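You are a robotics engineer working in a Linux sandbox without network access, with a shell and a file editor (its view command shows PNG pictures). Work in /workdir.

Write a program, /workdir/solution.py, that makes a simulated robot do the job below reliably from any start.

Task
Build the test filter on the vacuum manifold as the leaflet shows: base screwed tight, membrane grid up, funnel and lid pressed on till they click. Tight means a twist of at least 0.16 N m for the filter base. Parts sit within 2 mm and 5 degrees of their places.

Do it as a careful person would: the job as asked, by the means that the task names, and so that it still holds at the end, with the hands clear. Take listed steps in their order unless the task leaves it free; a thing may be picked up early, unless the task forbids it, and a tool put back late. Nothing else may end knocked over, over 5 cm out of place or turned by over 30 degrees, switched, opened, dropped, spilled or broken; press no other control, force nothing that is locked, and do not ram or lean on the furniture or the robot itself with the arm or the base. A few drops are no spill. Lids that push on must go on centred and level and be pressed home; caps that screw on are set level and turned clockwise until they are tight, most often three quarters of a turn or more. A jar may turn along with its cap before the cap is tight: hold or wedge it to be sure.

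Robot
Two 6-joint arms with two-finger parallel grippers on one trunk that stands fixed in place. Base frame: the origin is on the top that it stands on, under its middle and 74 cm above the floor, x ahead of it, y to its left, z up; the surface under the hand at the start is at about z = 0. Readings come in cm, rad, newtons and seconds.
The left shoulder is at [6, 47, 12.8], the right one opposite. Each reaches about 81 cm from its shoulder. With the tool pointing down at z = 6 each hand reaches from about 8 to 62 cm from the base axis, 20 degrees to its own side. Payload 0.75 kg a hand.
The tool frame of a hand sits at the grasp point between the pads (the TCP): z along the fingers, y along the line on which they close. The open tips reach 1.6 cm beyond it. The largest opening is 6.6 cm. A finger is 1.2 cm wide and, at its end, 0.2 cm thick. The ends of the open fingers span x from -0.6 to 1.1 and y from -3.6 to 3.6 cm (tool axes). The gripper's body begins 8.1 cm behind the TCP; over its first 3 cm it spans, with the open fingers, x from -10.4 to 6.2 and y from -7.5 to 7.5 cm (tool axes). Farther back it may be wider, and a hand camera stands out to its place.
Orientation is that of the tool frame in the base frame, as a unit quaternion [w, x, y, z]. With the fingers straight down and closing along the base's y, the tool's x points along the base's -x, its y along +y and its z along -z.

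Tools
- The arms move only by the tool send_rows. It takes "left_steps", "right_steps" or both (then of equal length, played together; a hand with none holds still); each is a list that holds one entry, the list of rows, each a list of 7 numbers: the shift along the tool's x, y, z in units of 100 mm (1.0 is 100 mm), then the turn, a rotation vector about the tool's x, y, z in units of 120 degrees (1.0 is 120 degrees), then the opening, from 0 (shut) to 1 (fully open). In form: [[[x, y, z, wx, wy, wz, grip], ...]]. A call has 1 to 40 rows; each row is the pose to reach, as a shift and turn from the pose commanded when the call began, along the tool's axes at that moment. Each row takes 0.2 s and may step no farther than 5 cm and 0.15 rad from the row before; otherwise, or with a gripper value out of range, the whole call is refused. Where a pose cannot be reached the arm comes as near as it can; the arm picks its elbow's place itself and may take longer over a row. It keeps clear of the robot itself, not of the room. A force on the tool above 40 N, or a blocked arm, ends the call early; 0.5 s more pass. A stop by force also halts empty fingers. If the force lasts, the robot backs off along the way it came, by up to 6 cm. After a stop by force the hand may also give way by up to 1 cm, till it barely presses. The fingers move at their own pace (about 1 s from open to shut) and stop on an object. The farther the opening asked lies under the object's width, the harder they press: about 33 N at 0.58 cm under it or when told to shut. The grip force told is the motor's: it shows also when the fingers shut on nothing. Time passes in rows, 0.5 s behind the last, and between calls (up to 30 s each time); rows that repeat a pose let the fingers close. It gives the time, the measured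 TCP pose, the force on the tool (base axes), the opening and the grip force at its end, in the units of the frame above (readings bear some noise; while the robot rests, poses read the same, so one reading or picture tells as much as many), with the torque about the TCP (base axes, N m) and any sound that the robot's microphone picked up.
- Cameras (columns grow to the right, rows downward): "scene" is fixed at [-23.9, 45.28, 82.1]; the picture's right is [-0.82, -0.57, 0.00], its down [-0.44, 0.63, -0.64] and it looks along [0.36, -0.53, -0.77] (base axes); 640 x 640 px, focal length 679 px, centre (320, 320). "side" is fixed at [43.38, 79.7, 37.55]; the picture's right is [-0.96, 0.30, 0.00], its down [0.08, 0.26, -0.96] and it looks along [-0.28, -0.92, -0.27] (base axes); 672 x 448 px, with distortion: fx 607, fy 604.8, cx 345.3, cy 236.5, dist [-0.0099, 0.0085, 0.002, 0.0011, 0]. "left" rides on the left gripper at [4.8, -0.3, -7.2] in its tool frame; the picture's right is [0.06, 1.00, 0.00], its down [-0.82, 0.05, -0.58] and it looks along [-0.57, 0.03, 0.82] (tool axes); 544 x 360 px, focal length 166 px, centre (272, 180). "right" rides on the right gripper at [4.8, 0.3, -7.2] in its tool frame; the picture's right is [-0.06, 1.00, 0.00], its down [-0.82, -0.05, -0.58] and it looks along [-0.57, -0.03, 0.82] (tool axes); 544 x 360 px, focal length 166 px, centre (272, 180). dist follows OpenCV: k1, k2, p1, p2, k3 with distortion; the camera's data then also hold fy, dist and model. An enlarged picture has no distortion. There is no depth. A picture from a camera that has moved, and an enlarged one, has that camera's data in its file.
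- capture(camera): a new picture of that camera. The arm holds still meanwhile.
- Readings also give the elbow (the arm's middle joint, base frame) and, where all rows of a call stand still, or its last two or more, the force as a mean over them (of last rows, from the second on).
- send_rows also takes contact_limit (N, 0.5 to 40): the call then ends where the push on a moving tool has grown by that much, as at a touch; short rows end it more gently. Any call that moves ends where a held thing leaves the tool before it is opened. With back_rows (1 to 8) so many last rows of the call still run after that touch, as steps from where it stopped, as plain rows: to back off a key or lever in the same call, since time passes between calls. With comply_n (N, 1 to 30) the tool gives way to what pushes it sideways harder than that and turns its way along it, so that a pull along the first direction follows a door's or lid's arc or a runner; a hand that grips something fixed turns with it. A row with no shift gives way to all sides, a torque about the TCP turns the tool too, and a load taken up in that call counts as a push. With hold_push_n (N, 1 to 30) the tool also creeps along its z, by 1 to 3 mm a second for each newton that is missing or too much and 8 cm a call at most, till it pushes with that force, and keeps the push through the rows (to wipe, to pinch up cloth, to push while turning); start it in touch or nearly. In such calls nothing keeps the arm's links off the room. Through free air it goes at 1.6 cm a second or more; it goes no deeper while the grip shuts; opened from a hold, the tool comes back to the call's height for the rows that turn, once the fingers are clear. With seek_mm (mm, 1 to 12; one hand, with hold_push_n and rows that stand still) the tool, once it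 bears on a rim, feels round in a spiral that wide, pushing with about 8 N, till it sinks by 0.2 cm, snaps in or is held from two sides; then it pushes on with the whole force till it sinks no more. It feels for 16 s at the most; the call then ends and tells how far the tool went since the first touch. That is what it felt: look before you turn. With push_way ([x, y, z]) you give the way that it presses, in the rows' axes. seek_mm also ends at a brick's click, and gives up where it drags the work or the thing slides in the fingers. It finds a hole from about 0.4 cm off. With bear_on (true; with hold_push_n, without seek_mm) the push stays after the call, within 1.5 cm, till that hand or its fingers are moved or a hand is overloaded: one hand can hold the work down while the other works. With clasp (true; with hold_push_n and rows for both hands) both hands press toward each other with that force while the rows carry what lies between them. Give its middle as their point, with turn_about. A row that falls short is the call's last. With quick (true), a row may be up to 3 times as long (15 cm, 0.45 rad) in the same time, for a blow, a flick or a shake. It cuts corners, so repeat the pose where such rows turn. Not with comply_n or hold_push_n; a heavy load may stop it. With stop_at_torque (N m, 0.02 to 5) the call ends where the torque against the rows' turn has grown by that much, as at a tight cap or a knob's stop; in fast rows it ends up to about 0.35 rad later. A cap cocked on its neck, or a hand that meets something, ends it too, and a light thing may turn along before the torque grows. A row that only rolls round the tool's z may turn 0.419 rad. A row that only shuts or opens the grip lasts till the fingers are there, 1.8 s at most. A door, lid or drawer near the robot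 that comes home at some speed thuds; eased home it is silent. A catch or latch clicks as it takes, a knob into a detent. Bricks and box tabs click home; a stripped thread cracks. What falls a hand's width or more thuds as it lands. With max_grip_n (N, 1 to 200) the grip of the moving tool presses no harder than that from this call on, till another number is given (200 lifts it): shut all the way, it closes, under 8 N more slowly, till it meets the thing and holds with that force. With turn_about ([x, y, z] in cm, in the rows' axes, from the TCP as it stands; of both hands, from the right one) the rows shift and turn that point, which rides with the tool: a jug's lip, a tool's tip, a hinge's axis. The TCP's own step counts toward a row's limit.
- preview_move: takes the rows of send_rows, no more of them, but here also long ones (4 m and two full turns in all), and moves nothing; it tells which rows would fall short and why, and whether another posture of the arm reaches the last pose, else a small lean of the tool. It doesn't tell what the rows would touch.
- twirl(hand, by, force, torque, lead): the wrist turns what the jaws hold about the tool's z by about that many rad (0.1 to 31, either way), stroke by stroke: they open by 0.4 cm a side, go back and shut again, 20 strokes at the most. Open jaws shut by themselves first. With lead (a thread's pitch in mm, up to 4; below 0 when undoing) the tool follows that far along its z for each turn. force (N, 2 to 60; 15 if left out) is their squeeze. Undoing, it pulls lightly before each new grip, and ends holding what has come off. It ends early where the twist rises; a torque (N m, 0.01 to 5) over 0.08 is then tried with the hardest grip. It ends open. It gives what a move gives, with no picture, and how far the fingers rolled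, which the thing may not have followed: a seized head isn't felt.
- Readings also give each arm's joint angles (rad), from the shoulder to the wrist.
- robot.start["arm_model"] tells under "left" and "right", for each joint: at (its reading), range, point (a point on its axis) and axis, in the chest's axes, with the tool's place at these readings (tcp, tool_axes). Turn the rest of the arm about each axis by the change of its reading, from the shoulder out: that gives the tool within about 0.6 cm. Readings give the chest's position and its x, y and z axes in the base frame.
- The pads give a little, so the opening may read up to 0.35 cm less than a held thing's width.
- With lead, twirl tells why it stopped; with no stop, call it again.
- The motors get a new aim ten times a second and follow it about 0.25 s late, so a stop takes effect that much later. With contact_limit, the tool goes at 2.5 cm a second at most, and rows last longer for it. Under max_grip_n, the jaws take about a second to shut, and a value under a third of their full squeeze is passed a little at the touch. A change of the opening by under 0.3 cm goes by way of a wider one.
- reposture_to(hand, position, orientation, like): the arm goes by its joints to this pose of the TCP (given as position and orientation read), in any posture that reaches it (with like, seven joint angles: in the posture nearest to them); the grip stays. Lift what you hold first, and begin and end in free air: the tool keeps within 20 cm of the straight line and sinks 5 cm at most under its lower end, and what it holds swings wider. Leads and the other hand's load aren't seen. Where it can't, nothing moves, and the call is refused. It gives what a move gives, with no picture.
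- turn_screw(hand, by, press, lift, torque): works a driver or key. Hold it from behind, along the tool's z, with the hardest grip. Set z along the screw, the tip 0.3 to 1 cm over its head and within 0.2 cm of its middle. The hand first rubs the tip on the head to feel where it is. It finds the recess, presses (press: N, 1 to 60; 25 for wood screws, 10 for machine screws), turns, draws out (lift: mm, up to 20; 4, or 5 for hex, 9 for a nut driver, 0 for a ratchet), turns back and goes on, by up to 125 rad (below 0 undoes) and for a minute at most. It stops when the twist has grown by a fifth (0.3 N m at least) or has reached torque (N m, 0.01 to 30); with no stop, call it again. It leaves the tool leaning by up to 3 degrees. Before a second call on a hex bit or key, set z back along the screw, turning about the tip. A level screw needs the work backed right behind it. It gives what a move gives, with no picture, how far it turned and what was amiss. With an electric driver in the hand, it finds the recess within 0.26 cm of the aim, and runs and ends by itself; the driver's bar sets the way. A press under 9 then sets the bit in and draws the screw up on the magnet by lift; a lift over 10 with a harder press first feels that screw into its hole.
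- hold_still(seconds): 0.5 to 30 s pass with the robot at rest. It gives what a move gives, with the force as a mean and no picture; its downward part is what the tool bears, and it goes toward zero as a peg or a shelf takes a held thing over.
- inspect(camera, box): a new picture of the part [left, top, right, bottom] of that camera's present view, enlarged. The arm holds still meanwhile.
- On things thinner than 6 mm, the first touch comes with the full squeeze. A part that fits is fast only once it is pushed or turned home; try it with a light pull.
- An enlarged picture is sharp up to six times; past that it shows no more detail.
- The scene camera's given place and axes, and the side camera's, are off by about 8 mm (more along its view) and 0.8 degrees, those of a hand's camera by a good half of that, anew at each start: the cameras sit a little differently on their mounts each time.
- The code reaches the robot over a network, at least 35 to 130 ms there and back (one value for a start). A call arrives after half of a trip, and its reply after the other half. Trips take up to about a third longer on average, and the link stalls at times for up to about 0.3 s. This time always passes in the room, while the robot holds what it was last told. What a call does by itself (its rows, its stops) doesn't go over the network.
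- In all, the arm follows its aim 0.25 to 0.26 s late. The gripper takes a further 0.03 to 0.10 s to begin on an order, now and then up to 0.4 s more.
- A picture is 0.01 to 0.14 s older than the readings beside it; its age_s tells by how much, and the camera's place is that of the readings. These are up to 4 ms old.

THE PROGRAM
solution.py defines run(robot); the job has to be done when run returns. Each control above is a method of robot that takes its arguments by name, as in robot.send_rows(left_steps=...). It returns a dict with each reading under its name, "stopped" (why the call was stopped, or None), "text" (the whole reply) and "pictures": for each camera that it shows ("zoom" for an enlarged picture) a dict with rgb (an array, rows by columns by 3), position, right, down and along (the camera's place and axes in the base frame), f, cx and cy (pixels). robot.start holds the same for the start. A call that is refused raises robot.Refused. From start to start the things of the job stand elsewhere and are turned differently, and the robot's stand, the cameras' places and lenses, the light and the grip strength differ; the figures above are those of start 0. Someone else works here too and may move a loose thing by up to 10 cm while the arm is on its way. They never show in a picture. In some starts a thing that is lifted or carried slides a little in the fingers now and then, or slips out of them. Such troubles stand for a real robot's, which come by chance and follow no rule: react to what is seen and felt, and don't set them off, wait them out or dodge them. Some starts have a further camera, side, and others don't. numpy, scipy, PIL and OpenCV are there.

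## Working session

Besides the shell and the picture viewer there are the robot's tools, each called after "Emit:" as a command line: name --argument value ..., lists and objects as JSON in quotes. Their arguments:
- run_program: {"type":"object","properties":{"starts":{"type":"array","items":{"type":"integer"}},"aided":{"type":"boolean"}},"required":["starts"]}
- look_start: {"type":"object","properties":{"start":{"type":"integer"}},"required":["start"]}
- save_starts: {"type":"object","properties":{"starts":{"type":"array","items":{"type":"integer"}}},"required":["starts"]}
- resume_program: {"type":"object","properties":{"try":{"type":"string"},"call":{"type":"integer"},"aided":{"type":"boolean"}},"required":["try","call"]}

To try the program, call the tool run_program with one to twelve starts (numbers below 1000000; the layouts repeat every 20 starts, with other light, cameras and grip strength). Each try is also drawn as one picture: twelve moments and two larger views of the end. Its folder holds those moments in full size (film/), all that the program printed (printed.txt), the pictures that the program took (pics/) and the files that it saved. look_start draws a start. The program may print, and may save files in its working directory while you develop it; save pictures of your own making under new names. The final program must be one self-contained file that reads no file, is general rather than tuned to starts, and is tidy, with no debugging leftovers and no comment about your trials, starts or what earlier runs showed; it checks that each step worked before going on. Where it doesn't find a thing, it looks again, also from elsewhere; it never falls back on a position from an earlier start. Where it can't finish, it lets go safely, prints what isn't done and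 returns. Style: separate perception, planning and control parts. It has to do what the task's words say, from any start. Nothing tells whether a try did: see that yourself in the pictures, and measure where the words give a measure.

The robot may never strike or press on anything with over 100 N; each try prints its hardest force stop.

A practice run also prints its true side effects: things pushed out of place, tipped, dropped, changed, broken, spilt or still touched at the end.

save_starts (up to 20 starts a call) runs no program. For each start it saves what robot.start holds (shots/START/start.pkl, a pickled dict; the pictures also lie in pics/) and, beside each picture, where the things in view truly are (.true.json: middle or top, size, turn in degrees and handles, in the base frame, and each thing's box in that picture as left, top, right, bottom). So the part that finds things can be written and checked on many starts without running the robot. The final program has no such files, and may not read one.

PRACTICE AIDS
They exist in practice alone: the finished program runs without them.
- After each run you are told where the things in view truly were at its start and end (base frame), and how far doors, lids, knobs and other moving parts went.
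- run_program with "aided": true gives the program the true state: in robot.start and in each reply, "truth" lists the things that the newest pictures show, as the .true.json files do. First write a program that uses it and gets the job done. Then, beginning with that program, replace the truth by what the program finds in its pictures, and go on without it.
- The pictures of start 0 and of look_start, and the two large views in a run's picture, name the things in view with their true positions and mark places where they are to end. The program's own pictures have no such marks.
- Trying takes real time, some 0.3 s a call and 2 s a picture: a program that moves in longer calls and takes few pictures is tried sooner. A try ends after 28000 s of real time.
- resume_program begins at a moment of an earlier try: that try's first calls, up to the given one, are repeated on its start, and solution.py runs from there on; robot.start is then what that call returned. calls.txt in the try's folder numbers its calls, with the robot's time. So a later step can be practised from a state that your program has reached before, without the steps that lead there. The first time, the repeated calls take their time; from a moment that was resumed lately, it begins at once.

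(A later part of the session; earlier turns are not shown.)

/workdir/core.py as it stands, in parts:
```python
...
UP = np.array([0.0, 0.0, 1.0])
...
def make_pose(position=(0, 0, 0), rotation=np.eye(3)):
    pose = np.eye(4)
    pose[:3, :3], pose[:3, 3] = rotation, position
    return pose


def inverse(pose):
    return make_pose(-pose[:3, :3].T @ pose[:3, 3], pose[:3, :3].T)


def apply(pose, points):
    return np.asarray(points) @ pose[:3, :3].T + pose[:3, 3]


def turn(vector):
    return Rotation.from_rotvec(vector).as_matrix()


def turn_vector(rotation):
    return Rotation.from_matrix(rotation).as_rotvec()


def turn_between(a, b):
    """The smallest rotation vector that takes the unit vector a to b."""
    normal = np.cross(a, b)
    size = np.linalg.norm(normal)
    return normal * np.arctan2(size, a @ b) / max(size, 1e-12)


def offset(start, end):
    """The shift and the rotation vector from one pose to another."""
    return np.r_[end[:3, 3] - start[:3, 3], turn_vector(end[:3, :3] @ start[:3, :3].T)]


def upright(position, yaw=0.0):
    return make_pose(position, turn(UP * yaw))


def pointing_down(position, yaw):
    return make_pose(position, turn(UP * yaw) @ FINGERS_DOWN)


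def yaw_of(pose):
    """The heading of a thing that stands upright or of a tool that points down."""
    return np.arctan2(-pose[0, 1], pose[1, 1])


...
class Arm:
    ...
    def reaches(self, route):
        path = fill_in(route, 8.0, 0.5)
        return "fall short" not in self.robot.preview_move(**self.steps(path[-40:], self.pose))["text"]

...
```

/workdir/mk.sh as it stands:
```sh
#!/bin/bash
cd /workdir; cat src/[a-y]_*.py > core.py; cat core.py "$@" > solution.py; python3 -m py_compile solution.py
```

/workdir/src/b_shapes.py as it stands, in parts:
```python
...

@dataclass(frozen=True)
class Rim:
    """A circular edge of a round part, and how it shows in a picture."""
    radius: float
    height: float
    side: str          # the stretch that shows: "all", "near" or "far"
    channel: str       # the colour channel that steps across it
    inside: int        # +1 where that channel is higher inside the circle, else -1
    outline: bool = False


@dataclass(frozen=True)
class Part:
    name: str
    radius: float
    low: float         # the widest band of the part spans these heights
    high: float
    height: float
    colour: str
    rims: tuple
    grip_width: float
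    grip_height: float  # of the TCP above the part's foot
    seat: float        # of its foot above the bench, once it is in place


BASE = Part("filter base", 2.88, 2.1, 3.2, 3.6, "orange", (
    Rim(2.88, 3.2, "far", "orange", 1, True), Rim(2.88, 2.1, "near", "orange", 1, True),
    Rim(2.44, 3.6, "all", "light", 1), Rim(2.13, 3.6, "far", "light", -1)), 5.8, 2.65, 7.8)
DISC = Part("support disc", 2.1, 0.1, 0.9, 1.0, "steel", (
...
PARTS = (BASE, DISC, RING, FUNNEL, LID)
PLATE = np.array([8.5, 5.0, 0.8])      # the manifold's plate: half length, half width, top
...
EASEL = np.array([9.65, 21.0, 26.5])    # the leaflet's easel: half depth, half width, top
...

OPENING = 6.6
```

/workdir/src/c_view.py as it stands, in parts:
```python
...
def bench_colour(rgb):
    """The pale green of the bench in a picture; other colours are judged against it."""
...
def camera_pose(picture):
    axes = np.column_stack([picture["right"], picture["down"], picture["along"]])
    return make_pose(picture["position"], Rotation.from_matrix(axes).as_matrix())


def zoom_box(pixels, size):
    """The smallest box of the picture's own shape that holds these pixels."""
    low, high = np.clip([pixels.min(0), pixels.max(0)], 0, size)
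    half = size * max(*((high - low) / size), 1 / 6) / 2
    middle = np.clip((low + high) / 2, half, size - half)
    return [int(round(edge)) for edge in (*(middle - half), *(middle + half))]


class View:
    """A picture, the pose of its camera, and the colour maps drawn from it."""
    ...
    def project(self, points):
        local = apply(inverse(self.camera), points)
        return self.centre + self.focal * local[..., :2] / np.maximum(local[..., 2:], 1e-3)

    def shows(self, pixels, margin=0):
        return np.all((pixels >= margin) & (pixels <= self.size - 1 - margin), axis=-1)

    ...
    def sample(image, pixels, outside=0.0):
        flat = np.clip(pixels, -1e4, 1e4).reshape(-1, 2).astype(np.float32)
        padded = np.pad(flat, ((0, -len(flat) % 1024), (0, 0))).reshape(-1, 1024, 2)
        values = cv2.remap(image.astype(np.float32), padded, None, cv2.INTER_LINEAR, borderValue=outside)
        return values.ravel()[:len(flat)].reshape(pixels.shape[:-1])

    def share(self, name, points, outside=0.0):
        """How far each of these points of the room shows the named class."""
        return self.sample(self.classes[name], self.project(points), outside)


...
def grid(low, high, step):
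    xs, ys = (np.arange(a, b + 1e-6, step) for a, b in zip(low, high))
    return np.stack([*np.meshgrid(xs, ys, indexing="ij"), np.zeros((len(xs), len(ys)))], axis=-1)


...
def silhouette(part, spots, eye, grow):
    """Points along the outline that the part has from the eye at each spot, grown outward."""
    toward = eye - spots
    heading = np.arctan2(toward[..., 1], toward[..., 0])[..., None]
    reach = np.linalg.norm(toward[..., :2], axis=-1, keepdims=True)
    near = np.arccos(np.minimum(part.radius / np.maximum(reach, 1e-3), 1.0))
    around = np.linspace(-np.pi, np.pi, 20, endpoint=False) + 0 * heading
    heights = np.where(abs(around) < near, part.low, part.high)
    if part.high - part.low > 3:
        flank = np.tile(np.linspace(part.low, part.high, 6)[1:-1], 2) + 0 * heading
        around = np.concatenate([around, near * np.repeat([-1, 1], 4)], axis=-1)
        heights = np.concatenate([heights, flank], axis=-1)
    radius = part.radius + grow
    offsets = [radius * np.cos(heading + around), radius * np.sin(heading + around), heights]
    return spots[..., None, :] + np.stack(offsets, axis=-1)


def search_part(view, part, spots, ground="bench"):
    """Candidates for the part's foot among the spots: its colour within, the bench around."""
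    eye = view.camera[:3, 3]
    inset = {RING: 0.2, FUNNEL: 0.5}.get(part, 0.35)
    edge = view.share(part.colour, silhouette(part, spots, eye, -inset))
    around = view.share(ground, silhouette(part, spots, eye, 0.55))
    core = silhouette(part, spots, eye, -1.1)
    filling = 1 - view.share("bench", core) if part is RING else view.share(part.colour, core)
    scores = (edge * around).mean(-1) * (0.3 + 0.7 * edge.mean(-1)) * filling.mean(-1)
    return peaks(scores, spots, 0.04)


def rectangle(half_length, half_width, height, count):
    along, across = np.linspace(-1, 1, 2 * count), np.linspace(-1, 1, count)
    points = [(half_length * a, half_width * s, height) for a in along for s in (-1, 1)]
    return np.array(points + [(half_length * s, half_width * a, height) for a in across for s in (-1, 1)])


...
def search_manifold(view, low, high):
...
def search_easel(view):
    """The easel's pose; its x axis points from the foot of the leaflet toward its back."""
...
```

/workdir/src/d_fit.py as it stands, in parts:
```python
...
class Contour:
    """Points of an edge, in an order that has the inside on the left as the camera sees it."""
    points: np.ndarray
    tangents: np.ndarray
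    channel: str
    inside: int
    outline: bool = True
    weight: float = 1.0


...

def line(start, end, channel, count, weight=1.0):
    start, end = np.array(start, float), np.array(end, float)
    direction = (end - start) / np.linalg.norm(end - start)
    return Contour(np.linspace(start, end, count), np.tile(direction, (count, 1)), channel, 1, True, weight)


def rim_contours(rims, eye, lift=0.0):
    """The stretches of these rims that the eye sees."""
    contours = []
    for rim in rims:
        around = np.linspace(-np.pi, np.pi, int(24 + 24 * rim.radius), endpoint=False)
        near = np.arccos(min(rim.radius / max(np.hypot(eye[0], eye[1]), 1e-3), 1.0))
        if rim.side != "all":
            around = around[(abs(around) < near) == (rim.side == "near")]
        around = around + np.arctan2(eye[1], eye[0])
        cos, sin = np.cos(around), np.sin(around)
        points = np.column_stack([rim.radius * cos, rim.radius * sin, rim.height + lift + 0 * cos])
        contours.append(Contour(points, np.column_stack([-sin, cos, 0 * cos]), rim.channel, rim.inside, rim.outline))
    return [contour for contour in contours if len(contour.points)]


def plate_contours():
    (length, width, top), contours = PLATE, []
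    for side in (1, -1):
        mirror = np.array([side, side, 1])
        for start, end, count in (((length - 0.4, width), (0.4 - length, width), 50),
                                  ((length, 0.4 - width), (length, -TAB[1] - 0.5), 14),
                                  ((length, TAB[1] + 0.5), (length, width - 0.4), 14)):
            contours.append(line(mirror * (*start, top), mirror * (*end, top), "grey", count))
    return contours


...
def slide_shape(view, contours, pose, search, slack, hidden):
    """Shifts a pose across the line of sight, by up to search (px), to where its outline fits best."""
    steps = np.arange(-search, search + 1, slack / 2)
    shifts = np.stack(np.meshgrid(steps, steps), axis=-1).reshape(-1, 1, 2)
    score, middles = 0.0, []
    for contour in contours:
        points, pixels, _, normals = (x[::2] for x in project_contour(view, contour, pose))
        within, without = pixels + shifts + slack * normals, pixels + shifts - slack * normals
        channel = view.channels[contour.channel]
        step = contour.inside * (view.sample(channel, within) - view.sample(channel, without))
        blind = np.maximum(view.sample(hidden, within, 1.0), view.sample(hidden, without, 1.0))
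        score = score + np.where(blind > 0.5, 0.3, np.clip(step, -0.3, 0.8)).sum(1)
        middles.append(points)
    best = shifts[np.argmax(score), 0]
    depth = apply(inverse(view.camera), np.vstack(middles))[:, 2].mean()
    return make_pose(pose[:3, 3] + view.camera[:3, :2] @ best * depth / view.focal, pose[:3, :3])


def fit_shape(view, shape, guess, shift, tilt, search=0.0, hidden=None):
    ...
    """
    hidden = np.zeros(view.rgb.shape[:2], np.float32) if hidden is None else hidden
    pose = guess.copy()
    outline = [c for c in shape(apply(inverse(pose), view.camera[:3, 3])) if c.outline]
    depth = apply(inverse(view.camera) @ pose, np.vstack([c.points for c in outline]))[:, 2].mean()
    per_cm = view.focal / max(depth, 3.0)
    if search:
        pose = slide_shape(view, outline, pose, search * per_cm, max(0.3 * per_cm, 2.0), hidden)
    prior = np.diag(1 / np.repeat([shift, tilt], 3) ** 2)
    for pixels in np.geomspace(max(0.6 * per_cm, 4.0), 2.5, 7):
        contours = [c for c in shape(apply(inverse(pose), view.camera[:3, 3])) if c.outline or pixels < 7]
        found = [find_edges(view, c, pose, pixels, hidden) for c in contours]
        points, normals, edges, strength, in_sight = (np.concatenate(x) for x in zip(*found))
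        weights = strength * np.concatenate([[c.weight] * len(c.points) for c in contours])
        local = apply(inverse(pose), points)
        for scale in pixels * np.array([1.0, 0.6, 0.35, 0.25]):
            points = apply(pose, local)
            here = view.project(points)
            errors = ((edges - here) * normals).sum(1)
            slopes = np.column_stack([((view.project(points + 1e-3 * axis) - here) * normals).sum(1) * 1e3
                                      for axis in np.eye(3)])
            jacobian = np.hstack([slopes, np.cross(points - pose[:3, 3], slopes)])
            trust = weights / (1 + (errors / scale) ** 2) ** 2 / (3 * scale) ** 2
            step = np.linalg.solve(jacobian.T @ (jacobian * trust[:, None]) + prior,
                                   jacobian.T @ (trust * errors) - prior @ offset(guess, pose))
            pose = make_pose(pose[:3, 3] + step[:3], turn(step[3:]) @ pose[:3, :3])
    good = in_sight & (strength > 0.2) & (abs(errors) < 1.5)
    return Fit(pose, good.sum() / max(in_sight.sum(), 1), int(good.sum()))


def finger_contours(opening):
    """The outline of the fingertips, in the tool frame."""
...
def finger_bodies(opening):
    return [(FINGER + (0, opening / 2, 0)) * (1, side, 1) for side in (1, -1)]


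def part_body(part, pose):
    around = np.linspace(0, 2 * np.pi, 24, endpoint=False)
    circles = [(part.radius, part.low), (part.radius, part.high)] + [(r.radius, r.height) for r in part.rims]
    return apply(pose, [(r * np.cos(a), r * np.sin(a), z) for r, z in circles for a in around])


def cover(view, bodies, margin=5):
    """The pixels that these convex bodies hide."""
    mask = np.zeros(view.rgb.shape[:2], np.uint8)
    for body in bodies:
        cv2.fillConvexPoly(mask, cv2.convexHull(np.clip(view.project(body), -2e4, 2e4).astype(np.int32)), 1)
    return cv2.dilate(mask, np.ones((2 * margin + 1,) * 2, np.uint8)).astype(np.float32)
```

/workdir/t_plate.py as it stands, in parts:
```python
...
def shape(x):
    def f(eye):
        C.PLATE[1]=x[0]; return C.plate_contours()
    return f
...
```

View /workdir/tmp/a.png

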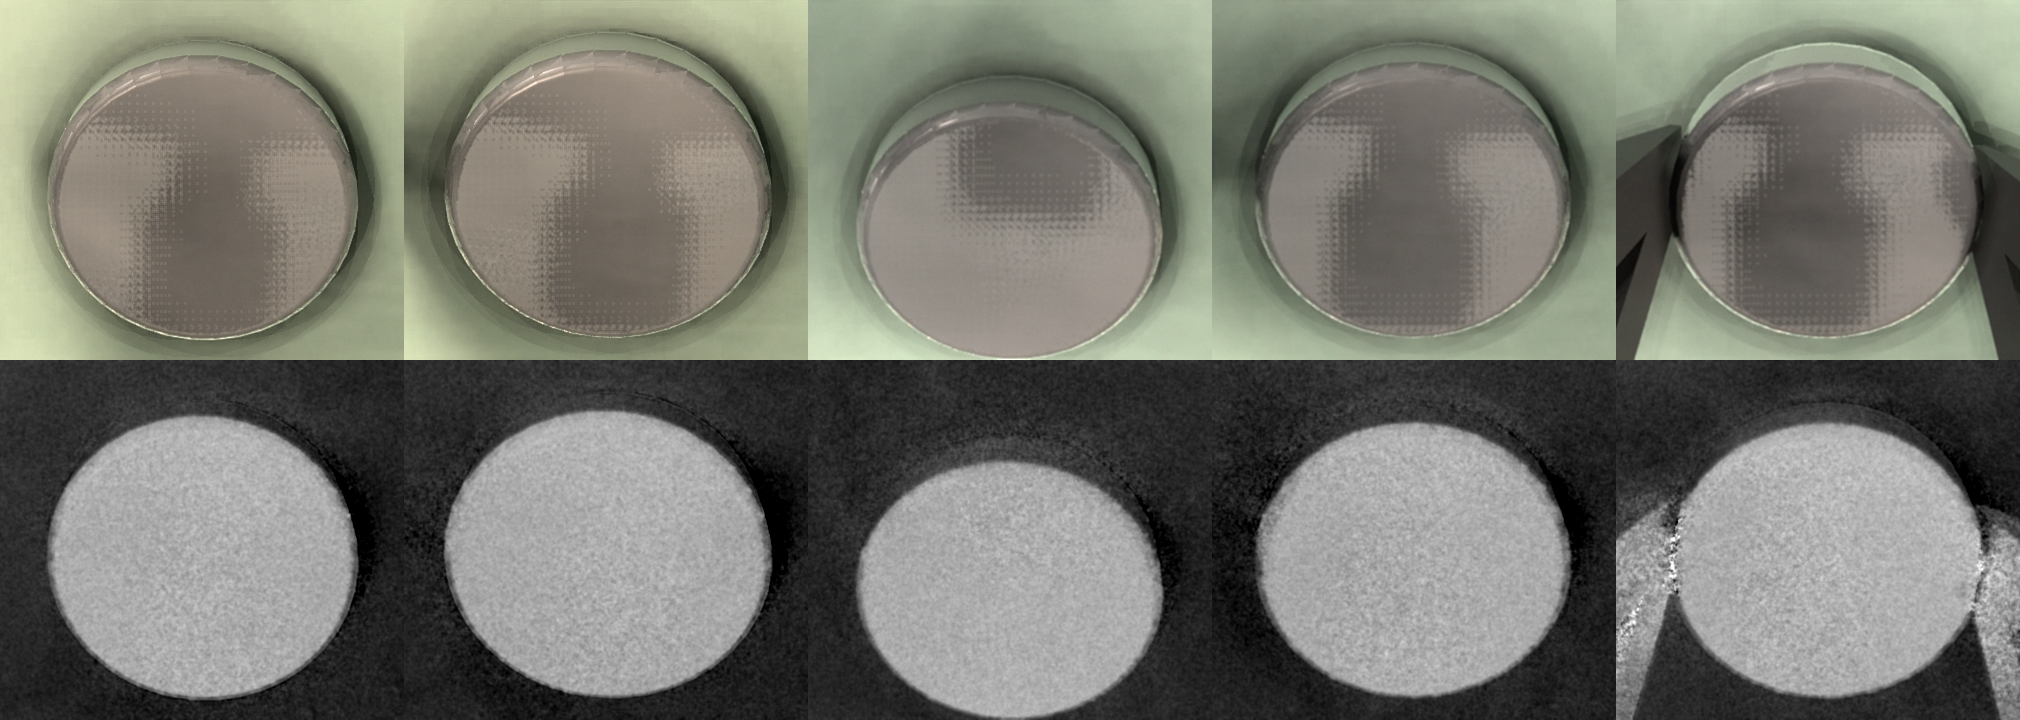

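```bash
cd /workdir
python3 - <<'EOF'
s=open('src/b_shapes.py').read()
a=s.index('@dataclass(frozen=True)\nclass Part'); b=s.index('PARTS = ')
s=s[:a]+'''@dataclass(frozen=True)
class Part:
    name: str
    colour: str
    radius: float
    band: tuple        # the heights between which the part is that wide
    height: float
    grip: tuple        # its width where it is gripped, and the height of the fingertips there
    seat: float        # the height of its foot above the bench, once it is in place
    entry: float       # how far it sinks to there from where it first can touch
    rims: tuple


BASE = Part("filter base", "orange", 2.88, (2.1, 3.2), 3.6, (5.7, 1.05), 8.0, 0.95, (
    Rim(2.88, 3.2, "far", "orange", 1, True), Rim(2.88, 2.1, "near", "orange", 1, True),
    Rim(2.44, 3.6, "far", "orange", 1, True), Rim(2.44, 3.6, "near", "light", 1),
    Rim(2.13, 3.5, "far", "light", -1)))
DISC = Part("support disc", "steel", 2.1, (0.1, 0.9), 1.0, (4.2, 0.3), 11.25, 0.35, (
    Rim(2.06, 0.9, "all", "grey", 1, True),))
RING = Part("membrane ring", "green", 2.44, (0.0, 1.0), 1.0, (4.9, 0.3), 11.6, 0.65, (
    Rim(2.44, 1.0, "far", "green", 1, True), Rim(2.44, 0.0, "near", "green", 1, True),
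    Rim(2.13, 1.0, "near", "green", -1), Rim(2.13, 0.88, "far", "light", 1)))
FUNNEL = Part("filter funnel", "clear", 2.87, (0.0, 7.5), 7.5, (5.7, 4.4), 11.2, 1.4, (
    Rim(2.85, 7.5, "far", "haze", 1, True), Rim(2.9, 0.0, "near", "haze", 1, True)))
LID = Part("vented lid", "blue", 2.95, (0.7, 1.05), 2.6, (1.8, 1.3), 18.0, 0.7, (
    Rim(2.95, 1.0, "far", "blue", 1, True), Rim(2.95, 0.7, "near", "blue", 1, True),
    Rim(0.9, 2.45, "far", "blue", -1), Rim(0.9, 1.1, "near", "blue", -1)))
'''+s[b:]
s=s.replace("OPENING = 6.6\n","OPENING = 6.6                           # of the open fingers\nTIP = 1.6                               # how far they reach beyond the TCP\n")
open('src/b_shapes.py','w').write(s)
s=open('src/c_view.py').read()
s=s.replace("np.where(abs(around) < near, part.low, part.high)","np.where(abs(around) < near, *part.band)").replace("if part.high - part.low > 3:","if part is FUNNEL:").replace("np.linspace(part.low, part.high, 6)","np.linspace(*part.band, 6)")
s=s.replace('def search_part(view, part, spots, ground="bench"):','def search_part(view, part, spots):').replace('view.share(ground, sil','view.share("bench", sil')
open('src/c_view.py','w').write(s)
s=open('src/d_fit.py').read()
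a=s.index('def rim_contours'); b=s.index('def plate_contours')
s=s[:a]+'''def rim_contours(rims, eye):
    """The stretches of these rims that the eye sees."""
    contours = []
    for rim in rims:
        around = np.linspace(-np.pi, np.pi, int(24 + 24 * rim.radius), endpoint=False)
        near = np.arccos(min(rim.radius / max(np.hypot(eye[0], eye[1]), 1e-3), 1.0))
        seen = (rim.side == "all") | ((abs(around) < near) == (rim.side == "near"))
        around = around + np.arctan2(eye[1], eye[0])
        cos, sin = np.cos(around), np.sin(around)
        points = np.column_stack([rim.radius * cos, rim.radius * sin, rim.height + 0 * cos])
        for other in rims:
            if rim.outline and other.outline and other is not rim:
                crossing = eye + (points - eye) * (other.height - eye[2]) / (rim.height - eye[2])
                seen &= np.hypot(crossing[:, 0], crossing[:, 1]) > other.radius
        if seen.any():
            tangents = np.column_stack([-sin, cos, 0 * cos])
            contours.append(Contour(points[seen], tangents[seen], rim.channel, rim.inside, rim.outline))
    return contours


'''+s[b:]
s=s.replace('''    """Shifts a pose across the line of sight, by up to search (px), to where its outline fits best."""''','''    """Shifts a pose sideways, by up to search (px), to where its outline fits best."""''')
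s=s.replace('''    best = shifts[np.argmax(score), 0]
    depth = apply(inverse(view.camera), np.vstack(middles))[:, 2].mean()
    return make_pose(pose[:3, 3] + view.camera[:3, :2] @ best * depth / view.focal, pose[:3, :3])
''','''    middle = np.vstack(middles).mean(0)
    moved = view.lift(view.project(middle) + shifts[np.argmax(score), 0], middle[2])
    return make_pose(moved - middle) @ pose
''')
s=s.replace("np.diag(1 / np.repeat([shift, tilt], 3) ** 2)","np.diag(1 / np.r_[shift * np.ones(3), tilt * np.ones(3)] ** 2)")
s=s.replace("    weight: float = 1.0\n","").replace("count, weight=1.0):","count):").replace("channel, 1, True, weight)","channel, 1)")
s=s.replace("        weights = strength * np.concatenate([[c.weight] * len(c.points) for c in contours])\n","").replace("trust = weights /","trust = strength /")
a=s.index('def part_body'); b=s.index('def cover')
s=s[:a]+'''def round_body(circles):
    around = np.linspace(0, 2 * np.pi, 24, endpoint=False)
    return np.array([(r * np.cos(a), r * np.sin(a), z) for r, z in circles for a in around])


def part_body(part, margin=0.0):
    circles = [(part.radius, z) for z in part.band] + [(rim.radius, rim.height) for rim in part.rims]
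    return round_body([(r + margin, z) for r, z in circles + [(0.6 * part.radius, 0.0)]])


def manifold_bodies(top):
    """The pipe with its hose barb, and what stands on it up to that height."""
    pipe = [(x, 1.7 * np.cos(a), 4 + 1.7 * np.sin(a)) for x in (-7, 7) for a in np.arange(8) * np.pi / 4]
    stack = round_body([(1.5, 5), (1.5, 7.8)] + ([(3.0, 10), (3.0, top)] if top > 10 else [(1.0, top)]))
    return [np.array(pipe + [(-10, 0, 4), (10, 0, 4)]), stack]


'''+s[b:]
open('src/d_fit.py','w').write(s)
s=open('src/c_view.py').read()
s=s.replace('''    def shows(''','''    def lift(self, pixel, height):
        """The point at that height which a pixel shows."""
        ray = self.camera[:3, :3] @ np.r_[(pixel - self.centre) / self.focal, 1.0]
        return self.camera[:3, 3] + ray * (height - self.camera[2, 3]) / ray[2]

    def shows(''')
open('src/c_view.py','w').write(s)
EOF
cat > src/e_plan.py <<'EOF'
# ======================================================================================
# Planning: clear grasps and routes
# ======================================================================================

FEET = {"left": np.array([6.0, 47.0, 0.0]), "right": np.array([6.0, -47.0, 0.0])}    # of the arms
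REACH = 59.0                            # from the shoulder to the wrist, with a little to spare
WRIST = 7.2                             # the wrist's height over the shoulder, less the TCP's over the bench


@dataclass
class Block:
    """An obstacle on the bench: an upright box with rounded corners, or with no sides a cylinder."""
    pose: np.ndarray
    radius: float
    top: float
    half: tuple = (0.0, 0.0)

    def distance(self, points):
        flat = apply(inverse(self.pose), points)[..., :2]
        side = np.linalg.norm(np.maximum(abs(flat) - self.half, 0), axis=-1) - self.radius
        above = points[..., 2] - self.top
        return np.hypot(np.maximum(side, 0), np.maximum(above, 0)) + np.minimum(np.maximum(side, above), 0)


def robot_blocks():
    pole = [Block(upright((x, 0, 0)), radius, top)
            for x, radius, top in ((0, 4.6, 4.5), (0, 3.3, 9), (-2, 2, 16), (-5, 2, 26), (-8, 2, 60))]
    return pole + [Block(upright(foot), 9.0, 2.0) for foot in FEET.values()]


def manifold_blocks(pose, top):
    level = upright(pose[:3, 3] * (1, 1, 0), yaw_of(pose))
    return [Block(level, 0, PLATE[2], PLATE[:2]), Block(level, 1.7, 5.8, (8.5, 0)),
            Block(level, 3.0 if top > 10 else 1.5, top)]


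def easel_blocks(pose):
    """The leaning leaflet as a flight of steps, and the wall behind it."""
    depth, width, top = EASEL
    steps = [Block(pose @ upright((depth * rise, 0, 0)), 0, top * (rise + 1 / 16), (depth * (1 - rise), width))
             for rise in np.arange(8) / 8]
    return steps + [Block(pose @ upright((depth + 15, 0, 0)), 0, 100, (10, 60))]


def gripper_points(opening):
    """Points on the outside of the gripper, in the tool frame."""
    fingers = [(0.4 + x * (0.6 + 0.2 * back), side * (opening / 2 + 0.2 + 0.3 * back), TIP - back)
               for back in (0, 2, 4, 6, 8) for x in (-1, 1) for side in (-1, 1)]
    rail = [(x, y, z) for x in (-3, 3) for y in np.linspace(-7.5, 7.5, 7) for z in (-8.1, -12)]
    mounts = ((4, -6.5), (6.2, -6.5), (6.2, -11), (-6, -9), (-10.4, -10), (-14, -12), (-14, -17))
    return np.array(fingers + rail + [(x, y, z) for x, z in mounts for y in (-2.5, 0, 2.5)])


def distances(blocks, points):
    return np.min([block.distance(points) for block in blocks], axis=0)


def clearances(blocks, poses, points):
    """For each pose of the tool, how near these points of it come to any block."""
    return distances(blocks, np.array([apply(pose, points) for pose in poses])).min(-1)


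def raised(pose, height):
    return make_pose(UP * height) @ pose


def blend(start, end, share):
    step = share * offset(start, end)
    return make_pose(start[:3, 3] + step[:3], turn(step[3:]) @ start[:3, :3])


def fill_in(poses, stride, swing=0.12):
    """The poses along straight legs through these, at most a stride and a swing apart."""
    path = []
    for start, end in zip(poses, poses[1:]):
        leg = offset(start, end)
        count = int(max(np.linalg.norm(leg[:3]) / stride, np.linalg.norm(leg[3:]) / swing)) + 1
        path += [blend(start, end, (k + 1) / count) for k in range(count)]
    return path


def bearing(hand, position):
    """The heading from the arm's foot to a place."""
    return np.arctan2(*(position - FEET[hand])[1::-1])


def ceiling(hand, position):
    """How high the arm can hold its TCP over a place, with the fingers down."""
    return np.sqrt(max(REACH ** 2 - np.sum((position - FEET[hand])[:2] ** 2), 0)) - WRIST


def wrist_roll(hand, pose):
    return (yaw_of(pose) - bearing(hand, pose[:3, 3]) + np.pi) % (2 * np.pi) - np.pi


def plain_hold(part, lean=0.0):
    """A hold is the tool's pose in the frame of the part. This one leans about the line of closing."""
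    tips = pointing_down(UP * (part.grip[1] + 0.5 * abs(lean)), 0)
    return tips @ make_pose(rotation=turn((0, lean, 0))) @ make_pose((0, 0, -TIP))


def tool_pose(pose, yaw, hold):
    """The tool's pose, at a heading, that has this hold on a round part at that pose."""
    level = make_pose(pose[:3, 3], turn(turn_between(UP, pose[:3, 2])))
    return level @ upright((0, 0, 0), yaw - yaw_of(hold)) @ hold


def stance_choices(hand, spot, holds, blocks):
    """(cost, heading, hold) for the tool over a spot, the best first: clear of all else, and upright."""
    points, ahead, choices = gripper_points(OPENING), bearing(hand, spot), []
    for hold in holds:
        for roll in np.radians(np.arange(-150, 151, 15)):
            pose = tool_pose(upright(spot), ahead + roll, hold)
            room = clearances(blocks, [raised(pose, height) for height in (0, 4, 8)], points).min()
            if room > 0.3:
                cost = 3 / min(room, 5.0) + 12 * np.hypot(*hold[:2, 2]) + 0.3 * abs(roll + ahead / 2)
                choices.append((cost, ahead + roll, hold))
    return sorted(choices, key=lambda choice: choice[0])


def route_choices(hand, start, goal, blocks, points):
    """Clear routes, the best first: up, across by way of a corner, and down."""
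    def at_height(pose, height):
        return raised(pose, max(min(height, ceiling(hand, pose[:3, 3])) - pose[2, 3], 0))

    middle = (start[:3, 3] + goal[:3, 3]) / 2
    corners = [middle] + [np.array([x, y, 0]) for x in (13, 20, 27) for y in (start[1, 3], middle[1], goal[1, 3])]
    roll = (wrist_roll(hand, start) + wrist_roll(hand, goal)) / 2
    needed, routes = min(1.5, clearances(blocks, [start, goal], points).min() - 0.3), []
    for height in np.unique(np.maximum([middle[2], 12, 16, 20, 24, 28], min(start[2, 3], goal[2, 3]))):
        for corner in corners:
            between = at_height(pointing_down(corner * (1, 1, 0), bearing(hand, corner) + roll), height)
            route = [start, at_height(start, height), between, at_height(goal, height), goal]
            room = clearances(blocks, fill_in(route, 2.0, 0.25), points)
            if room.min() > needed and between[2, 3] >= min(start[2, 3], goal[2, 3]) - 0.1:
                length = np.linalg.norm(np.diff([pose[:3, 3] for pose in route], axis=0), axis=1).sum()
                routes.append((length + 2 * np.maximum(4 - room, 0).sum(), route[1:]))
    return [route for _, route in sorted(routes, key=lambda entry: entry[0])]


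def free_spots(part, hands, blocks):
    """Places on the bench with room around them that all these hands reach, the best first."""
    spots = grid((8, -30), (32, 30), 1.5).reshape(-1, 3)
    spots = spots[[min(ceiling(hand, spot) for hand in hands) > part.height + 7 for spot in spots]]
    low, high = (distances(blocks, spots + UP * height) for height in (0, part.grip[1] + 9))
    merit = np.minimum(np.minimum(low - part.radius, high - 6), 5) - 0.02 * np.linalg.norm(spots - (18, 0, 0), axis=1)
    return [spots[i] for i in np.argsort(-merit) if low[i] > part.radius + 1.5]


EOF
cat > src/f_arm.py <<'EOF'
# ======================================================================================
# Control: one arm and its camera
# ======================================================================================


class Trouble(Exception):
    """A step has not worked."""


class Arm:
    def __init__(self, robot, hand):
        self.robot, self.hand, self.opening = robot, hand, 1.0
        self.note(robot.start)
        picture = robot.start["pictures"][hand]
        self.mount = inverse(self.pose) @ camera_pose(picture)
        self.camera = self.mount            # in the frame of the fingers, once that is measured
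        self.bench = bench_colour(picture["rgb"])
        self.wide = View(picture, self.bench, np.eye(4))
        self.home = pointing_down(FEET[hand] * (0, 0.9, 0) + (21, 0, 30), 0)

    def note(self, reply):
        w, *xyz = reply[f"{self.hand}_orientation"]
        self.pose = make_pose(reply[f"{self.hand}_position"], Rotation.from_quat([*xyz, w]).as_matrix())
        self.width = reply[f"{self.hand}_width"]
        return reply

    def steps(self, path, origin):
        legs = [inverse(origin) @ pose for pose in path]
        rows = [[*leg[:3, 3] / 10, *turn_vector(leg[:3, :3]) / (2 * np.pi / 3), self.opening] for leg in legs]
        return {f"{self.hand}_steps": [np.array(rows).tolist()]}

    def preview(self, route):
        """What the robot has against a route; nothing if it is in reach."""
        text = self.robot.preview_move(**self.steps(fill_in([self.pose] + route, 8.0, 0.5), self.pose))["text"]
        return text if "fall short" in text else ""

    def follow(self, route, stride=3.0, **options):
        """Moves along straight legs through these poses."""
        path = [self.pose] + fill_in([self.pose] + route, stride)
        for first in range(0, len(path) - 1, 40):
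            reply = self.note(self.robot.send_rows(**self.steps(path[first + 1:first + 41], path[first]), **options))
            if reply["stopped"]:
                raise Trouble(reply["stopped"])

    def stay(self, rows, **options):
        return self.note(self.robot.send_rows(**self.steps([self.pose] * rows, self.pose), **options))

    def settle(self, goal, across=0.06, along=0.12, tries=12):
        """Creeps to a pose in free air, against the joints' friction, till the readings agree with it."""
        for _ in range(tries):
            error = offset(self.pose, goal)
            if np.hypot(*error[:2]) < across and abs(error[2]) < along and np.linalg.norm(error[3:]) < 0.02:
                return
            step = error * (0.8, 0.8, 0.8, 0.4, 0.4, 0.7)
            self.follow([make_pose(self.pose[:3, 3] + step[:3], turn(step[3:]) @ self.pose[:3, :3])], 1.0)

    def grip(self, width):
        self.opening = float(np.clip(width / OPENING, 0, 1))
        return self.stay(3)

    def look(self, points=None):
        """A view in the base frame as this arm reads it, enlarged about the points if any are given."""
        if points is None:
            picture = self.robot.capture(camera=self.hand)["pictures"][self.hand]
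        else:
            pixels = self.wide.project(apply(inverse(self.pose @ self.camera), points))
            picture = self.robot.inspect(camera=self.hand, box=zoom_box(pixels, self.wide.size))["pictures"]["zoom"]
        self.pose = camera_pose(picture) @ inverse(self.mount)
        return View(picture, self.bench, self.pose @ self.camera)

    def fingers(self):
        return [apply(self.pose, body) for body in finger_bodies(self.width)]

    def calibrate(self):
        """Measures where the camera sits from how it sees the open fingertips."""
        self.bench = bench_colour(self.look().rgb)
        view = self.look(apply(self.pose, [(x, y, z) for x in (-1, 2) for y in (-5, 5) for z in (-1, 2.5)]))
        fit = fit_shape(view, lambda eye: finger_contours(self.width), self.pose, 0.5, 0.008, 1.5)
        if fit.support > 0.6:
            self.camera = inverse(fit.pose) @ view.camera
        return fit.support > 0.6

    def measure_part(self, part, guess, shift, tilt, search):
        view = self.look(apply(guess, part_body(part, 0.5 + 0.7 * search)))
        return fit_shape(view, lambda eye: rim_contours(part.rims, eye), guess, shift, tilt, search,
                         cover(view, self.fingers()))

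    def measure_manifold(self, guess, top, search, in_hand=()):
        view = self.look(apply(guess, rectangle(*PLATE[:2] + 1 + 0.6 * search, PLATE[2], 2)))
        bodies = self.fingers() + [apply(guess, body) for body in manifold_bodies(top)] + list(in_hand)
        return fit_shape(view, lambda eye: plate_contours(), guess, (2, 2, 0.5), 0.1, search, cover(view, bodies))


EOF
cat > src/g_job.py <<'EOF'
# ======================================================================================
# The job
# ======================================================================================

LOOKOUTS = (((22, 32), 45), ((24, 20), -140), ((20, 12), 100), ((26, 26), -40))    # place and roll (degrees)


class Job:
    def __init__(self, robot):
        self.robot = robot
        self.arms = {hand: Arm(robot, hand) for hand in FEET}
        self.loose = list(PARTS)
        self.spots = {}                     # where the loose parts were last seen
        self.misses = []                    # (part, spot) where a close look has found nothing
        self.manifold = {}                  # its pose, as each arm reads it
        self.furniture = robot_blocks()
        self.top = 9.0                      # of what stands on the manifold
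        self.scene_shift = np.eye(4)
        self.carried = None                 # (arm, part, hold)

    # ---- knowing the bench ------------------------------------------------------------

    def blocks(self, without=None):
        blocks = [Block(upright(spot), part.radius, part.height) for part, spot in self.spots.items() if part is not without]
        for pose in list(self.manifold.values())[:1]:
            blocks += manifold_blocks(pose, self.top)
        return self.furniture + blocks

    def scene(self):
        picture = self.robot.capture(camera="scene")["pictures"]["scene"]
        return View(picture, bench_colour(picture["rgb"]), self.scene_shift @ camera_pose(picture))

    def note_parts(self, view, spots=grid((-8, -48), (44, 48), 0.4)):
        """Notes where this view shows loose parts, and gives those."""
        seen = {}
        fixed = robot_blocks() + manifold_blocks(self.manifold[self.builder.hand], self.top)
        for part in (BASE, LID, RING, FUNNEL, DISC):
            if part in self.loose:
                taken = list(seen.values()) + [spot for missed, spot in self.misses if missed is part]
                for score, spot in search_part(view, part, spots):
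                    known = part in self.spots and np.linalg.norm(spot - self.spots[part]) > 4
                    if (score > (0.45 if known else 0.2) and distances(fixed, spot) > 0.5
                            and all(np.linalg.norm(spot - other) > 3 for other in taken)):
                        seen[part] = spot
                        break
        self.spots.update(seen)
        return seen

    def prepare(self):
        for arm in self.arms.values():
            arm.follow([make_pose((-4, 0, 4)) @ arm.pose, arm.home])
            if not arm.calibrate():
                raise Trouble(f"the {arm.hand} camera does not show the fingertips")
        view = self.scene()
        (_, manifold), (_, easel) = search_manifold(view, (6, -25), (36, 25)), search_easel(view)
        self.furniture = robot_blocks() + easel_blocks(easel)
        self.builder = arm = self.arms["left" if manifold[1, 3] > 0 else "right"]
        self.travel(arm, pointing_down(manifold[:3, 3] + (1, 0, 21), 0))
        score, guess = search_manifold(arm.look(), manifold[:2, 3] - 7, manifold[:2, 3] + 7)
        fit = arm.measure_manifold(guess, self.top, 2.0)
        if fit.support < 0.7:
            raise Trouble("the manifold was not found")
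        self.manifold = {hand: fit.pose for hand in FEET}
        self.scene_shift = make_pose((fit.pose[:3, 3] - manifold[:3, 3]) * (1, 1, 0))
        self.furniture = robot_blocks() + easel_blocks(self.scene_shift @ easel)
        view.camera = self.scene_shift @ view.camera
        self.note_parts(view)

    def locate(self, part):
        """Where a loose part lies; if that is not known, looks from above and then with each hand."""
        if part not in self.spots:
            self.note_parts(self.scene())
        if part not in self.spots:
            self.clear_away()
            self.note_parts(self.scene())
        for hand, side in (("right", -1), ("left", 1)):
            for (x, y), roll in LOOKOUTS:
                if part in self.spots:
                    return self.spots[part]
                place = np.array([x, side * y, 22.0])
                self.clear_away(self.arms[hand])
                self.travel(self.arms[hand], pointing_down(place, bearing(hand, place) - side * np.radians(roll)))
                self.note_parts(self.arms[hand].look())
        if part not in self.spots:
            self.misses = []
            raise Trouble("it was not found")
        return self.spots[part]

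    # ---- moving about -----------------------------------------------------------------

    def find_route(self, arm, goal, onward=(), without=None, tries=8):
        points = gripper_points(arm.width)
        if self.carried and self.carried[0] is arm:
            points = np.vstack([points, apply(inverse(self.carried[2]), part_body(self.carried[1])[::3])])
        for route in route_choices(arm.hand, arm.pose, goal, self.blocks(without), points)[:tries]:
            objection = arm.preview(route + list(onward))
            if not objection:
                return route
            if onward and "no clear posture" in objection:
                break
        return None

    def travel(self, arm, goal):
        route = self.find_route(arm, goal, tries=30)
        if route is None:
            raise Trouble(f"the {arm.hand} arm has no clear route")
        arm.follow(route, 2.0 if self.carried else 3.5)

    def clear_away(self, keep=None):
        for arm in self.arms.values():
            if arm is not keep and np.linalg.norm(offset(arm.pose, arm.home)[:3]) > 4:
                self.travel(arm, arm.home)

    def go_over(self, arm, part, spot, holds, height):
        """Brings the tool over a spot where it can come down with one of the holds; gives heading and hold."""
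        self.clear_away(arm)
        for _, yaw, hold in stance_choices(arm.hand, spot, holds, self.blocks(part)):
            down = tool_pose(upright(spot), yaw, hold)
            over = raised(down, min(height, ceiling(arm.hand, spot) + 1 - down[2, 3]))
            route = self.find_route(arm, over, [down, make_pose((0, 0, -0.5)) @ down])
            if route:
                arm.follow(route, 2.0 if self.carried else 3.5)
                return yaw, hold
        raise Trouble("no clear way down to the bench")

    # ---- picking up and putting down --------------------------------------------------

    def can_build(self, arm, part):
        hover = part.seat + part.entry + part.grip[1] + TIP + 2.5
        return ceiling(arm.hand, self.manifold[arm.hand][:3, 3]) > hover

    def choose_arm(self, part, spot):
        able = [arm for arm in self.arms.values() if ceiling(arm.hand, spot) > part.height + 5]
        if not able:
            raise Trouble("it is out of reach")
        return max(able, key=lambda arm: (self.can_build(arm, part), ceiling(arm.hand, spot)))

    def pick(self, part):
        spot = self.locate(part)
        arm = self.choose_arm(part, spot)
        arm.grip(part.grip[0] + 2.4)
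        holds = [plain_hold(part, lean) for lean in np.radians([0, 10, -10, 20, -20])]
        yaw, hold = self.go_over(arm, part, spot, holds, part.height - part.grip[1] + 6)
        del self.spots[part]
        if part not in self.note_parts(arm.look(), grid(spot[:2] - 14, spot[:2] + 14, 0.25)):
            self.misses.append((part, spot))
            raise Trouble("it is not where it was seen")
        if np.linalg.norm(self.spots[part] - spot) > 2.5:
            raise Trouble("it has been moved")
        fit = arm.measure_part(part, upright(self.spots.pop(part)), (1.5, 1.5, 0.3), 0.05, 1.0)
        self.grasp(arm, part, fit, yaw, hold)

    def grasp(self, arm, part, fit, yaw, hold):
        """Comes down round a part that is in view, grips it and lifts it clear."""
        clear = part.height - part.grip[1] + 0.8
        for height, across in ((clear, 0.15), (0.5, 0.1), (0.0, 0.07)):
            if fit.support < 0.5:
                raise Trouble("it is not seen clearly")
            goal = raised(tool_pose(fit.pose, yaw, hold), height)
            arm.follow([raised(goal, 0.3 * (height > 0.6))], 1.0, contact_limit=20)
            arm.settle(goal, across, 1.5 * across)
            fit = arm.measure_part(part, fit.pose, 0.5, 0.03, 0.5)
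        if fit.support < 0.5:
            raise Trouble("it is not between the fingers")
        arm.grip(0)
        if abs(arm.width - part.grip[0] + 0.15) > 0.4:
            raise Trouble("the fingers have missed it")
        self.carried = arm, part, inverse(fit.pose) @ arm.pose
        arm.follow([raised(arm.pose, 3)], 1.0)
        self.check_hold()

    def check_hold(self):
        """Measures how the carried part lies in the fingers now."""
        arm, part, hold = self.carried
        fit = arm.measure_part(part, arm.pose @ inverse(hold), 0.3, 0.03, 0.6)
        if fit.support < 0.4 or arm.width < part.grip[0] - 0.8:
            raise Trouble("it is not in the fingers as it was")
        self.carried = arm, part, inverse(fit.pose) @ arm.pose
        return self.carried[2]

    def release(self):
        (arm, part, _), self.carried = self.carried, None
        arm.grip(part.grip[0] + 1.2)
        arm.follow([raised(arm.pose, part.height - part.grip[1] + 2)], 1.0)

    def put_down(self):
        """Stands the carried part on a free spot that the building arm reaches."""
        arm, part, hold = self.carried
        spot = free_spots(part, {arm.hand, self.builder.hand}, self.blocks())[0]
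        yaw, _ = self.go_over(arm, part, spot, [hold], 3)
        arm.settle(tool_pose(upright(spot + UP * 0.7), yaw, self.check_hold()), 0.3, 0.2)
        arm.stay(6, hold_push_n=2)
        self.release()
        self.spots[part] = spot

    # ---- building ---------------------------------------------------------------------

    def measure_seat(self, arm, part, search):
        in_hand = [apply(arm.pose @ inverse(self.carried[2]), part_body(part))] if self.carried else []
        fit = arm.measure_manifold(self.manifold[arm.hand], self.top, search, in_hand)
        if fit.support < 0.6:
            raise Trouble("the manifold is not seen clearly")
        self.manifold[arm.hand] = fit.pose
        return fit.pose @ make_pose(UP * part.seat)

    def line_up(self):
        """Brings the carried part just over its seat, centred and level; gives the seat."""
        arm, part, hold = self.carried
        seat = self.manifold[arm.hand] @ make_pose(UP * part.seat)
        self.travel(arm, tool_pose(seat @ make_pose(UP * (part.entry + 2.5)), 0, hold))
        seat = self.measure_seat(arm, part, 2.0)
        for gap, across in ((1.2, 0.1), (0.4, 0.06)):
            arm.settle(tool_pose(seat @ make_pose(UP * (part.entry + gap)), 0, self.check_hold()), across, 0.2)
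            seat = self.measure_seat(arm, part, 0.5)
        arm.settle(tool_pose(seat @ make_pose(UP * (part.entry + 0.3)), 0, self.carried[2]), 0.05, 0.2)
        return seat

    def misfit(self, seat):
        """Where the carried part's foot is, as seen from its seat."""
        arm, part, _ = self.carried
        hold = self.check_hold()
        return (inverse(seat) @ arm.pose @ inverse(hold))[:3, 3]

    def screw_on(self, seat):
        arm, part, _ = self.carried
        arm.stay(8, hold_push_n=5)
        self.misfit(seat)
        arm.note(self.robot.twirl(hand=arm.hand, by=12.0, force=15, torque=0.25, lead=3.0))

    def lay_in(self, seat):
        arm, part, _ = self.carried
        arm.stay(8, hold_push_n=3)
        self.misfit(seat)

    def press_on(self, seat):
        arm, part, _ = self.carried
        for push in (4, 10, 18, 25):
            arm.stay(8, hold_push_n=push)
            self.misfit(seat)

    def install(self, part):
        while True:
            self.pick(part)
            arm, _, hold = self.carried
            if self.can_build(arm, part) and np.hypot(*hold[:2, 2]) < 0.07:
                break
            self.put_down()
        seat = self.line_up()
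        {BASE: self.screw_on, DISC: self.lay_in, RING: self.lay_in}.get(part, self.press_on)(seat)
        self.release()
        self.loose.remove(part)
        self.top = part.seat + part.height
        arm.follow([pointing_down(arm.pose[:3, 3], 0)])
        seat = self.measure_seat(arm, part, 0.6)
        self.placed(seat, arm.measure_part(part, seat, 0.5, 0.06, 0.6))

    def placed(self, seat, fit):
        pass

    def recover(self):
        for arm in self.arms.values():
            if not self.carried and arm.pose[2, 3] < 10:
                arm.grip(OPENING)
                arm.follow([raised(arm.pose, 5)])

    def build(self):
        self.prepare()
        for part in PARTS:
            for _ in range(5):
                try:
                    self.install(part)
                    break
                except Trouble as trouble:
                    print(f"{part.name}: {trouble}")
                    if self.carried or part not in self.loose:
                        raise
                    self.recover()
            else:
                raise Trouble("gave up")
        self.clear_away()


def run(robot):
    Job(robot).build()
EOF
cat > dev.py <<'EOF'
"""dev-only hooks: logs every call and saves every fit with an overlay"""
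import pickle, cv2, numpy as np, os, sys, time
np.set_printoptions(precision=2, suppress=True, linewidth=170)
OUT=open('log.txt','a'); N=[0]; CALL=[0]; TRUTH={}
def pr(*a): print(f'[{CALL[0]}]',*a,file=OUT,flush=True)
def tr(part):
    t=TRUTH.get(part.name.split()[-1]); return '' if t is None else f"T{t['centre']} tilt{t['tilt']} yaw{t['yaw']}"
KEYS=('position','orientation','ft_force','mean force','ft_torque','width','grip_force','joint angles','elbow')
class Spy:
    def __init__(s,r): s._r=r; s.start=r.start; s.Refused=r.Refused; s._t(r.start)
    def _t(s,r):
        for t in r.get('truth') or []: TRUTH[t['name'].split()[-1]]=t
    def __getattr__(s,n):
        def f(**k):
            r=getattr(s._r,n)(**k); CALL[0]+=1; s._t(r)
            ex=[l for l in r['text'].split('\n') if not l.startswith(('time','chest','left joints','right joints','every row','stops so far','stopped')) and not l.split(':')[0].endswith(KEYS)]
            o={a:b for a,b in k.items() if 'steps' not in a and a!='contact_limit'}
            if n=='preview_move':
                if ex: pr('preview',ex[0][22:150])
            elif n not in('inspect','capture') and (ex or r['stopped'] or o):
                h='left' if 'left_steps' in k or k.get('hand')=='left' else 'right'
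                pr(n,o,'|',r['stopped'],[e[:260] for e in ex],*[r.get(f'{h}_{x}','') for x in('position','ft_force','ft_torque','width')])
            return r
        return f
def hook(G):
    fit=G['fit_shape']
    def fit_shape(view,shape,guess,shift,tilt,search=0.0,hidden=None,**k):
        F=fit(view,shape,guess,shift,tilt,search,hidden,**k); N[0]+=1; fr=sys._getframe(1); part=fr.f_locals.get('part')
        what=part.name.split()[-1] if part else fr.f_code.co_name.split('_')[-1]
        name=f'f{N[0]:03d}_{what}_{fr.f_back.f_code.co_name}'; img=cv2.resize(view.rgb[:,:,::-1],None,fx=2,fy=2,interpolation=cv2.INTER_CUBIC)
        cs=shape(G['apply'](G['inverse'](F.pose),view.camera[:3,3]))
        for c in cs:
            U=view.project(G['apply'](F.pose,c.points)); H=view.sample(hidden,U) if hidden is not None else 0*U[:,0]
            for u,h in zip(U,H):
                if np.all(abs(u)<1e4): cv2.circle(img,tuple(int(x) for x in np.round(((u+0.5)*2-0.5)*16)),24,(255,255,0) if h>.5 else (0,0,255),-1,cv2.LINE_AA,4)
        cv2.putText(img,f'{F.support:.2f} {F.count}',(5,60),0,1,(0,255,255),2); cv2.imwrite(name+'.jpg',img)
        arm=fr.f_locals.get('self')
        pickle.dump(dict(pic=view.picture,bench=view.bench,camera=view.camera,guess=guess,pose=F.pose,hidden=None if hidden is None else np.packbits(hidden>.5),args=(shift,tilt,search),truth=dict(TRUTH),call=CALL[0],support=F.support,tool=getattr(arm,'pose',None),hand=getattr(arm,'hand',None),width=getattr(arm,'width',None)),open(name+'.pk','wb'))
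        pr('  ',name,f'sup {F.support:.2f} n {F.count}','pos',F.pose[:3,3],'d',F.pose[:3,3]-guess[:3,3],'tilt',np.degrees(G['turn_between'](G['UP'],F.pose[:3,2]))[:2].round(1),tr(part) if part else '')
        return F
    G['fit_shape']=fit_shape
    init=G['View'].__init__
    def vinit(s,picture,bench,camera=None): init(s,picture,bench,camera); s.picture=picture; s.bench=bench
    G['View'].__init__=vinit
    def wrap(cls,name,after=None,before=None):
        f=getattr(G[cls],name,None)
        if f is None: return
        def g(s,*a,**k):
            c=CALL[0]
            if before: before(s,*a,**k)
            try: r=f(s,*a,**k)
            except G['Trouble'] as t:
                if not getattr(t,'seen',0): t.seen=1; pr('!!!',name,t)
                raise
            if after: after(s,r,CALL[0]-c,*a,**k)
            return r
        setattr(G[cls],name,g)
    deg=lambda P:np.degrees(P[:2,2]).round(1)
    wrap('Arm','settle',lambda s,r,n,goal,*a,**k:pr('   settle',a,n,'err mm',(G['offset'](goal,s.pose)[:3]*10).round(1),'deg %.1f'%np.degrees(np.linalg.norm(G['offset'](goal,s.pose)[3:]))))
    wrap('Job','install',before=lambda s,p:pr('=====',p.name))
    wrap('Job','go_over',lambda s,r,n,arm,part,spot,*a:pr('over',arm.hand,spot,'yaw %.0f lean %.0f'%(np.degrees(r[0]),np.degrees(np.hypot(*r[1][:2,2]))),n,'calls'))
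    wrap('Job','check_hold',lambda s,r,n,*a,**k:pr('   hold',G['inverse'](s.carried[2])[:3,3],deg(G['inverse'](s.carried[2])),s.carried[0].width))
    wrap('Job','misfit',lambda s,r,n,*a:pr('misfit',r))
    wrap('Job','placed',lambda s,r,n,seat,fit:pr('PLACED',(G['inverse'](seat)@fit.pose)[:3,3],deg(G['inverse'](seat)@fit.pose),'%.2f'%fit.support))
    wrap('Job','note_parts',lambda s,r,n,*a:pr('seen',{p.name.split()[-1]:x[:2].round(1).tolist() for p,x in r.items()}))
    for n in('put_down','line_up','recover','grasp','release'): wrap('Job',n,before=lambda s,*a,n=n,**k:pr(n))
    run=G['run']
    def run2(robot):
        t=time.time(); c=time.process_time()
        try: run(Spy(robot))
        finally: pr('END real %.0f cpu %.0f'%(time.time()-t,time.process_time()-c))
    G['run']=run2
EOF
cat > hooks.py <<'EOF'


import sys; sys.path.insert(0,'/workdir')
import dev; dev.hook(globals())
EOF
./mk.sh hooks.py
```

```text
(no output)
```

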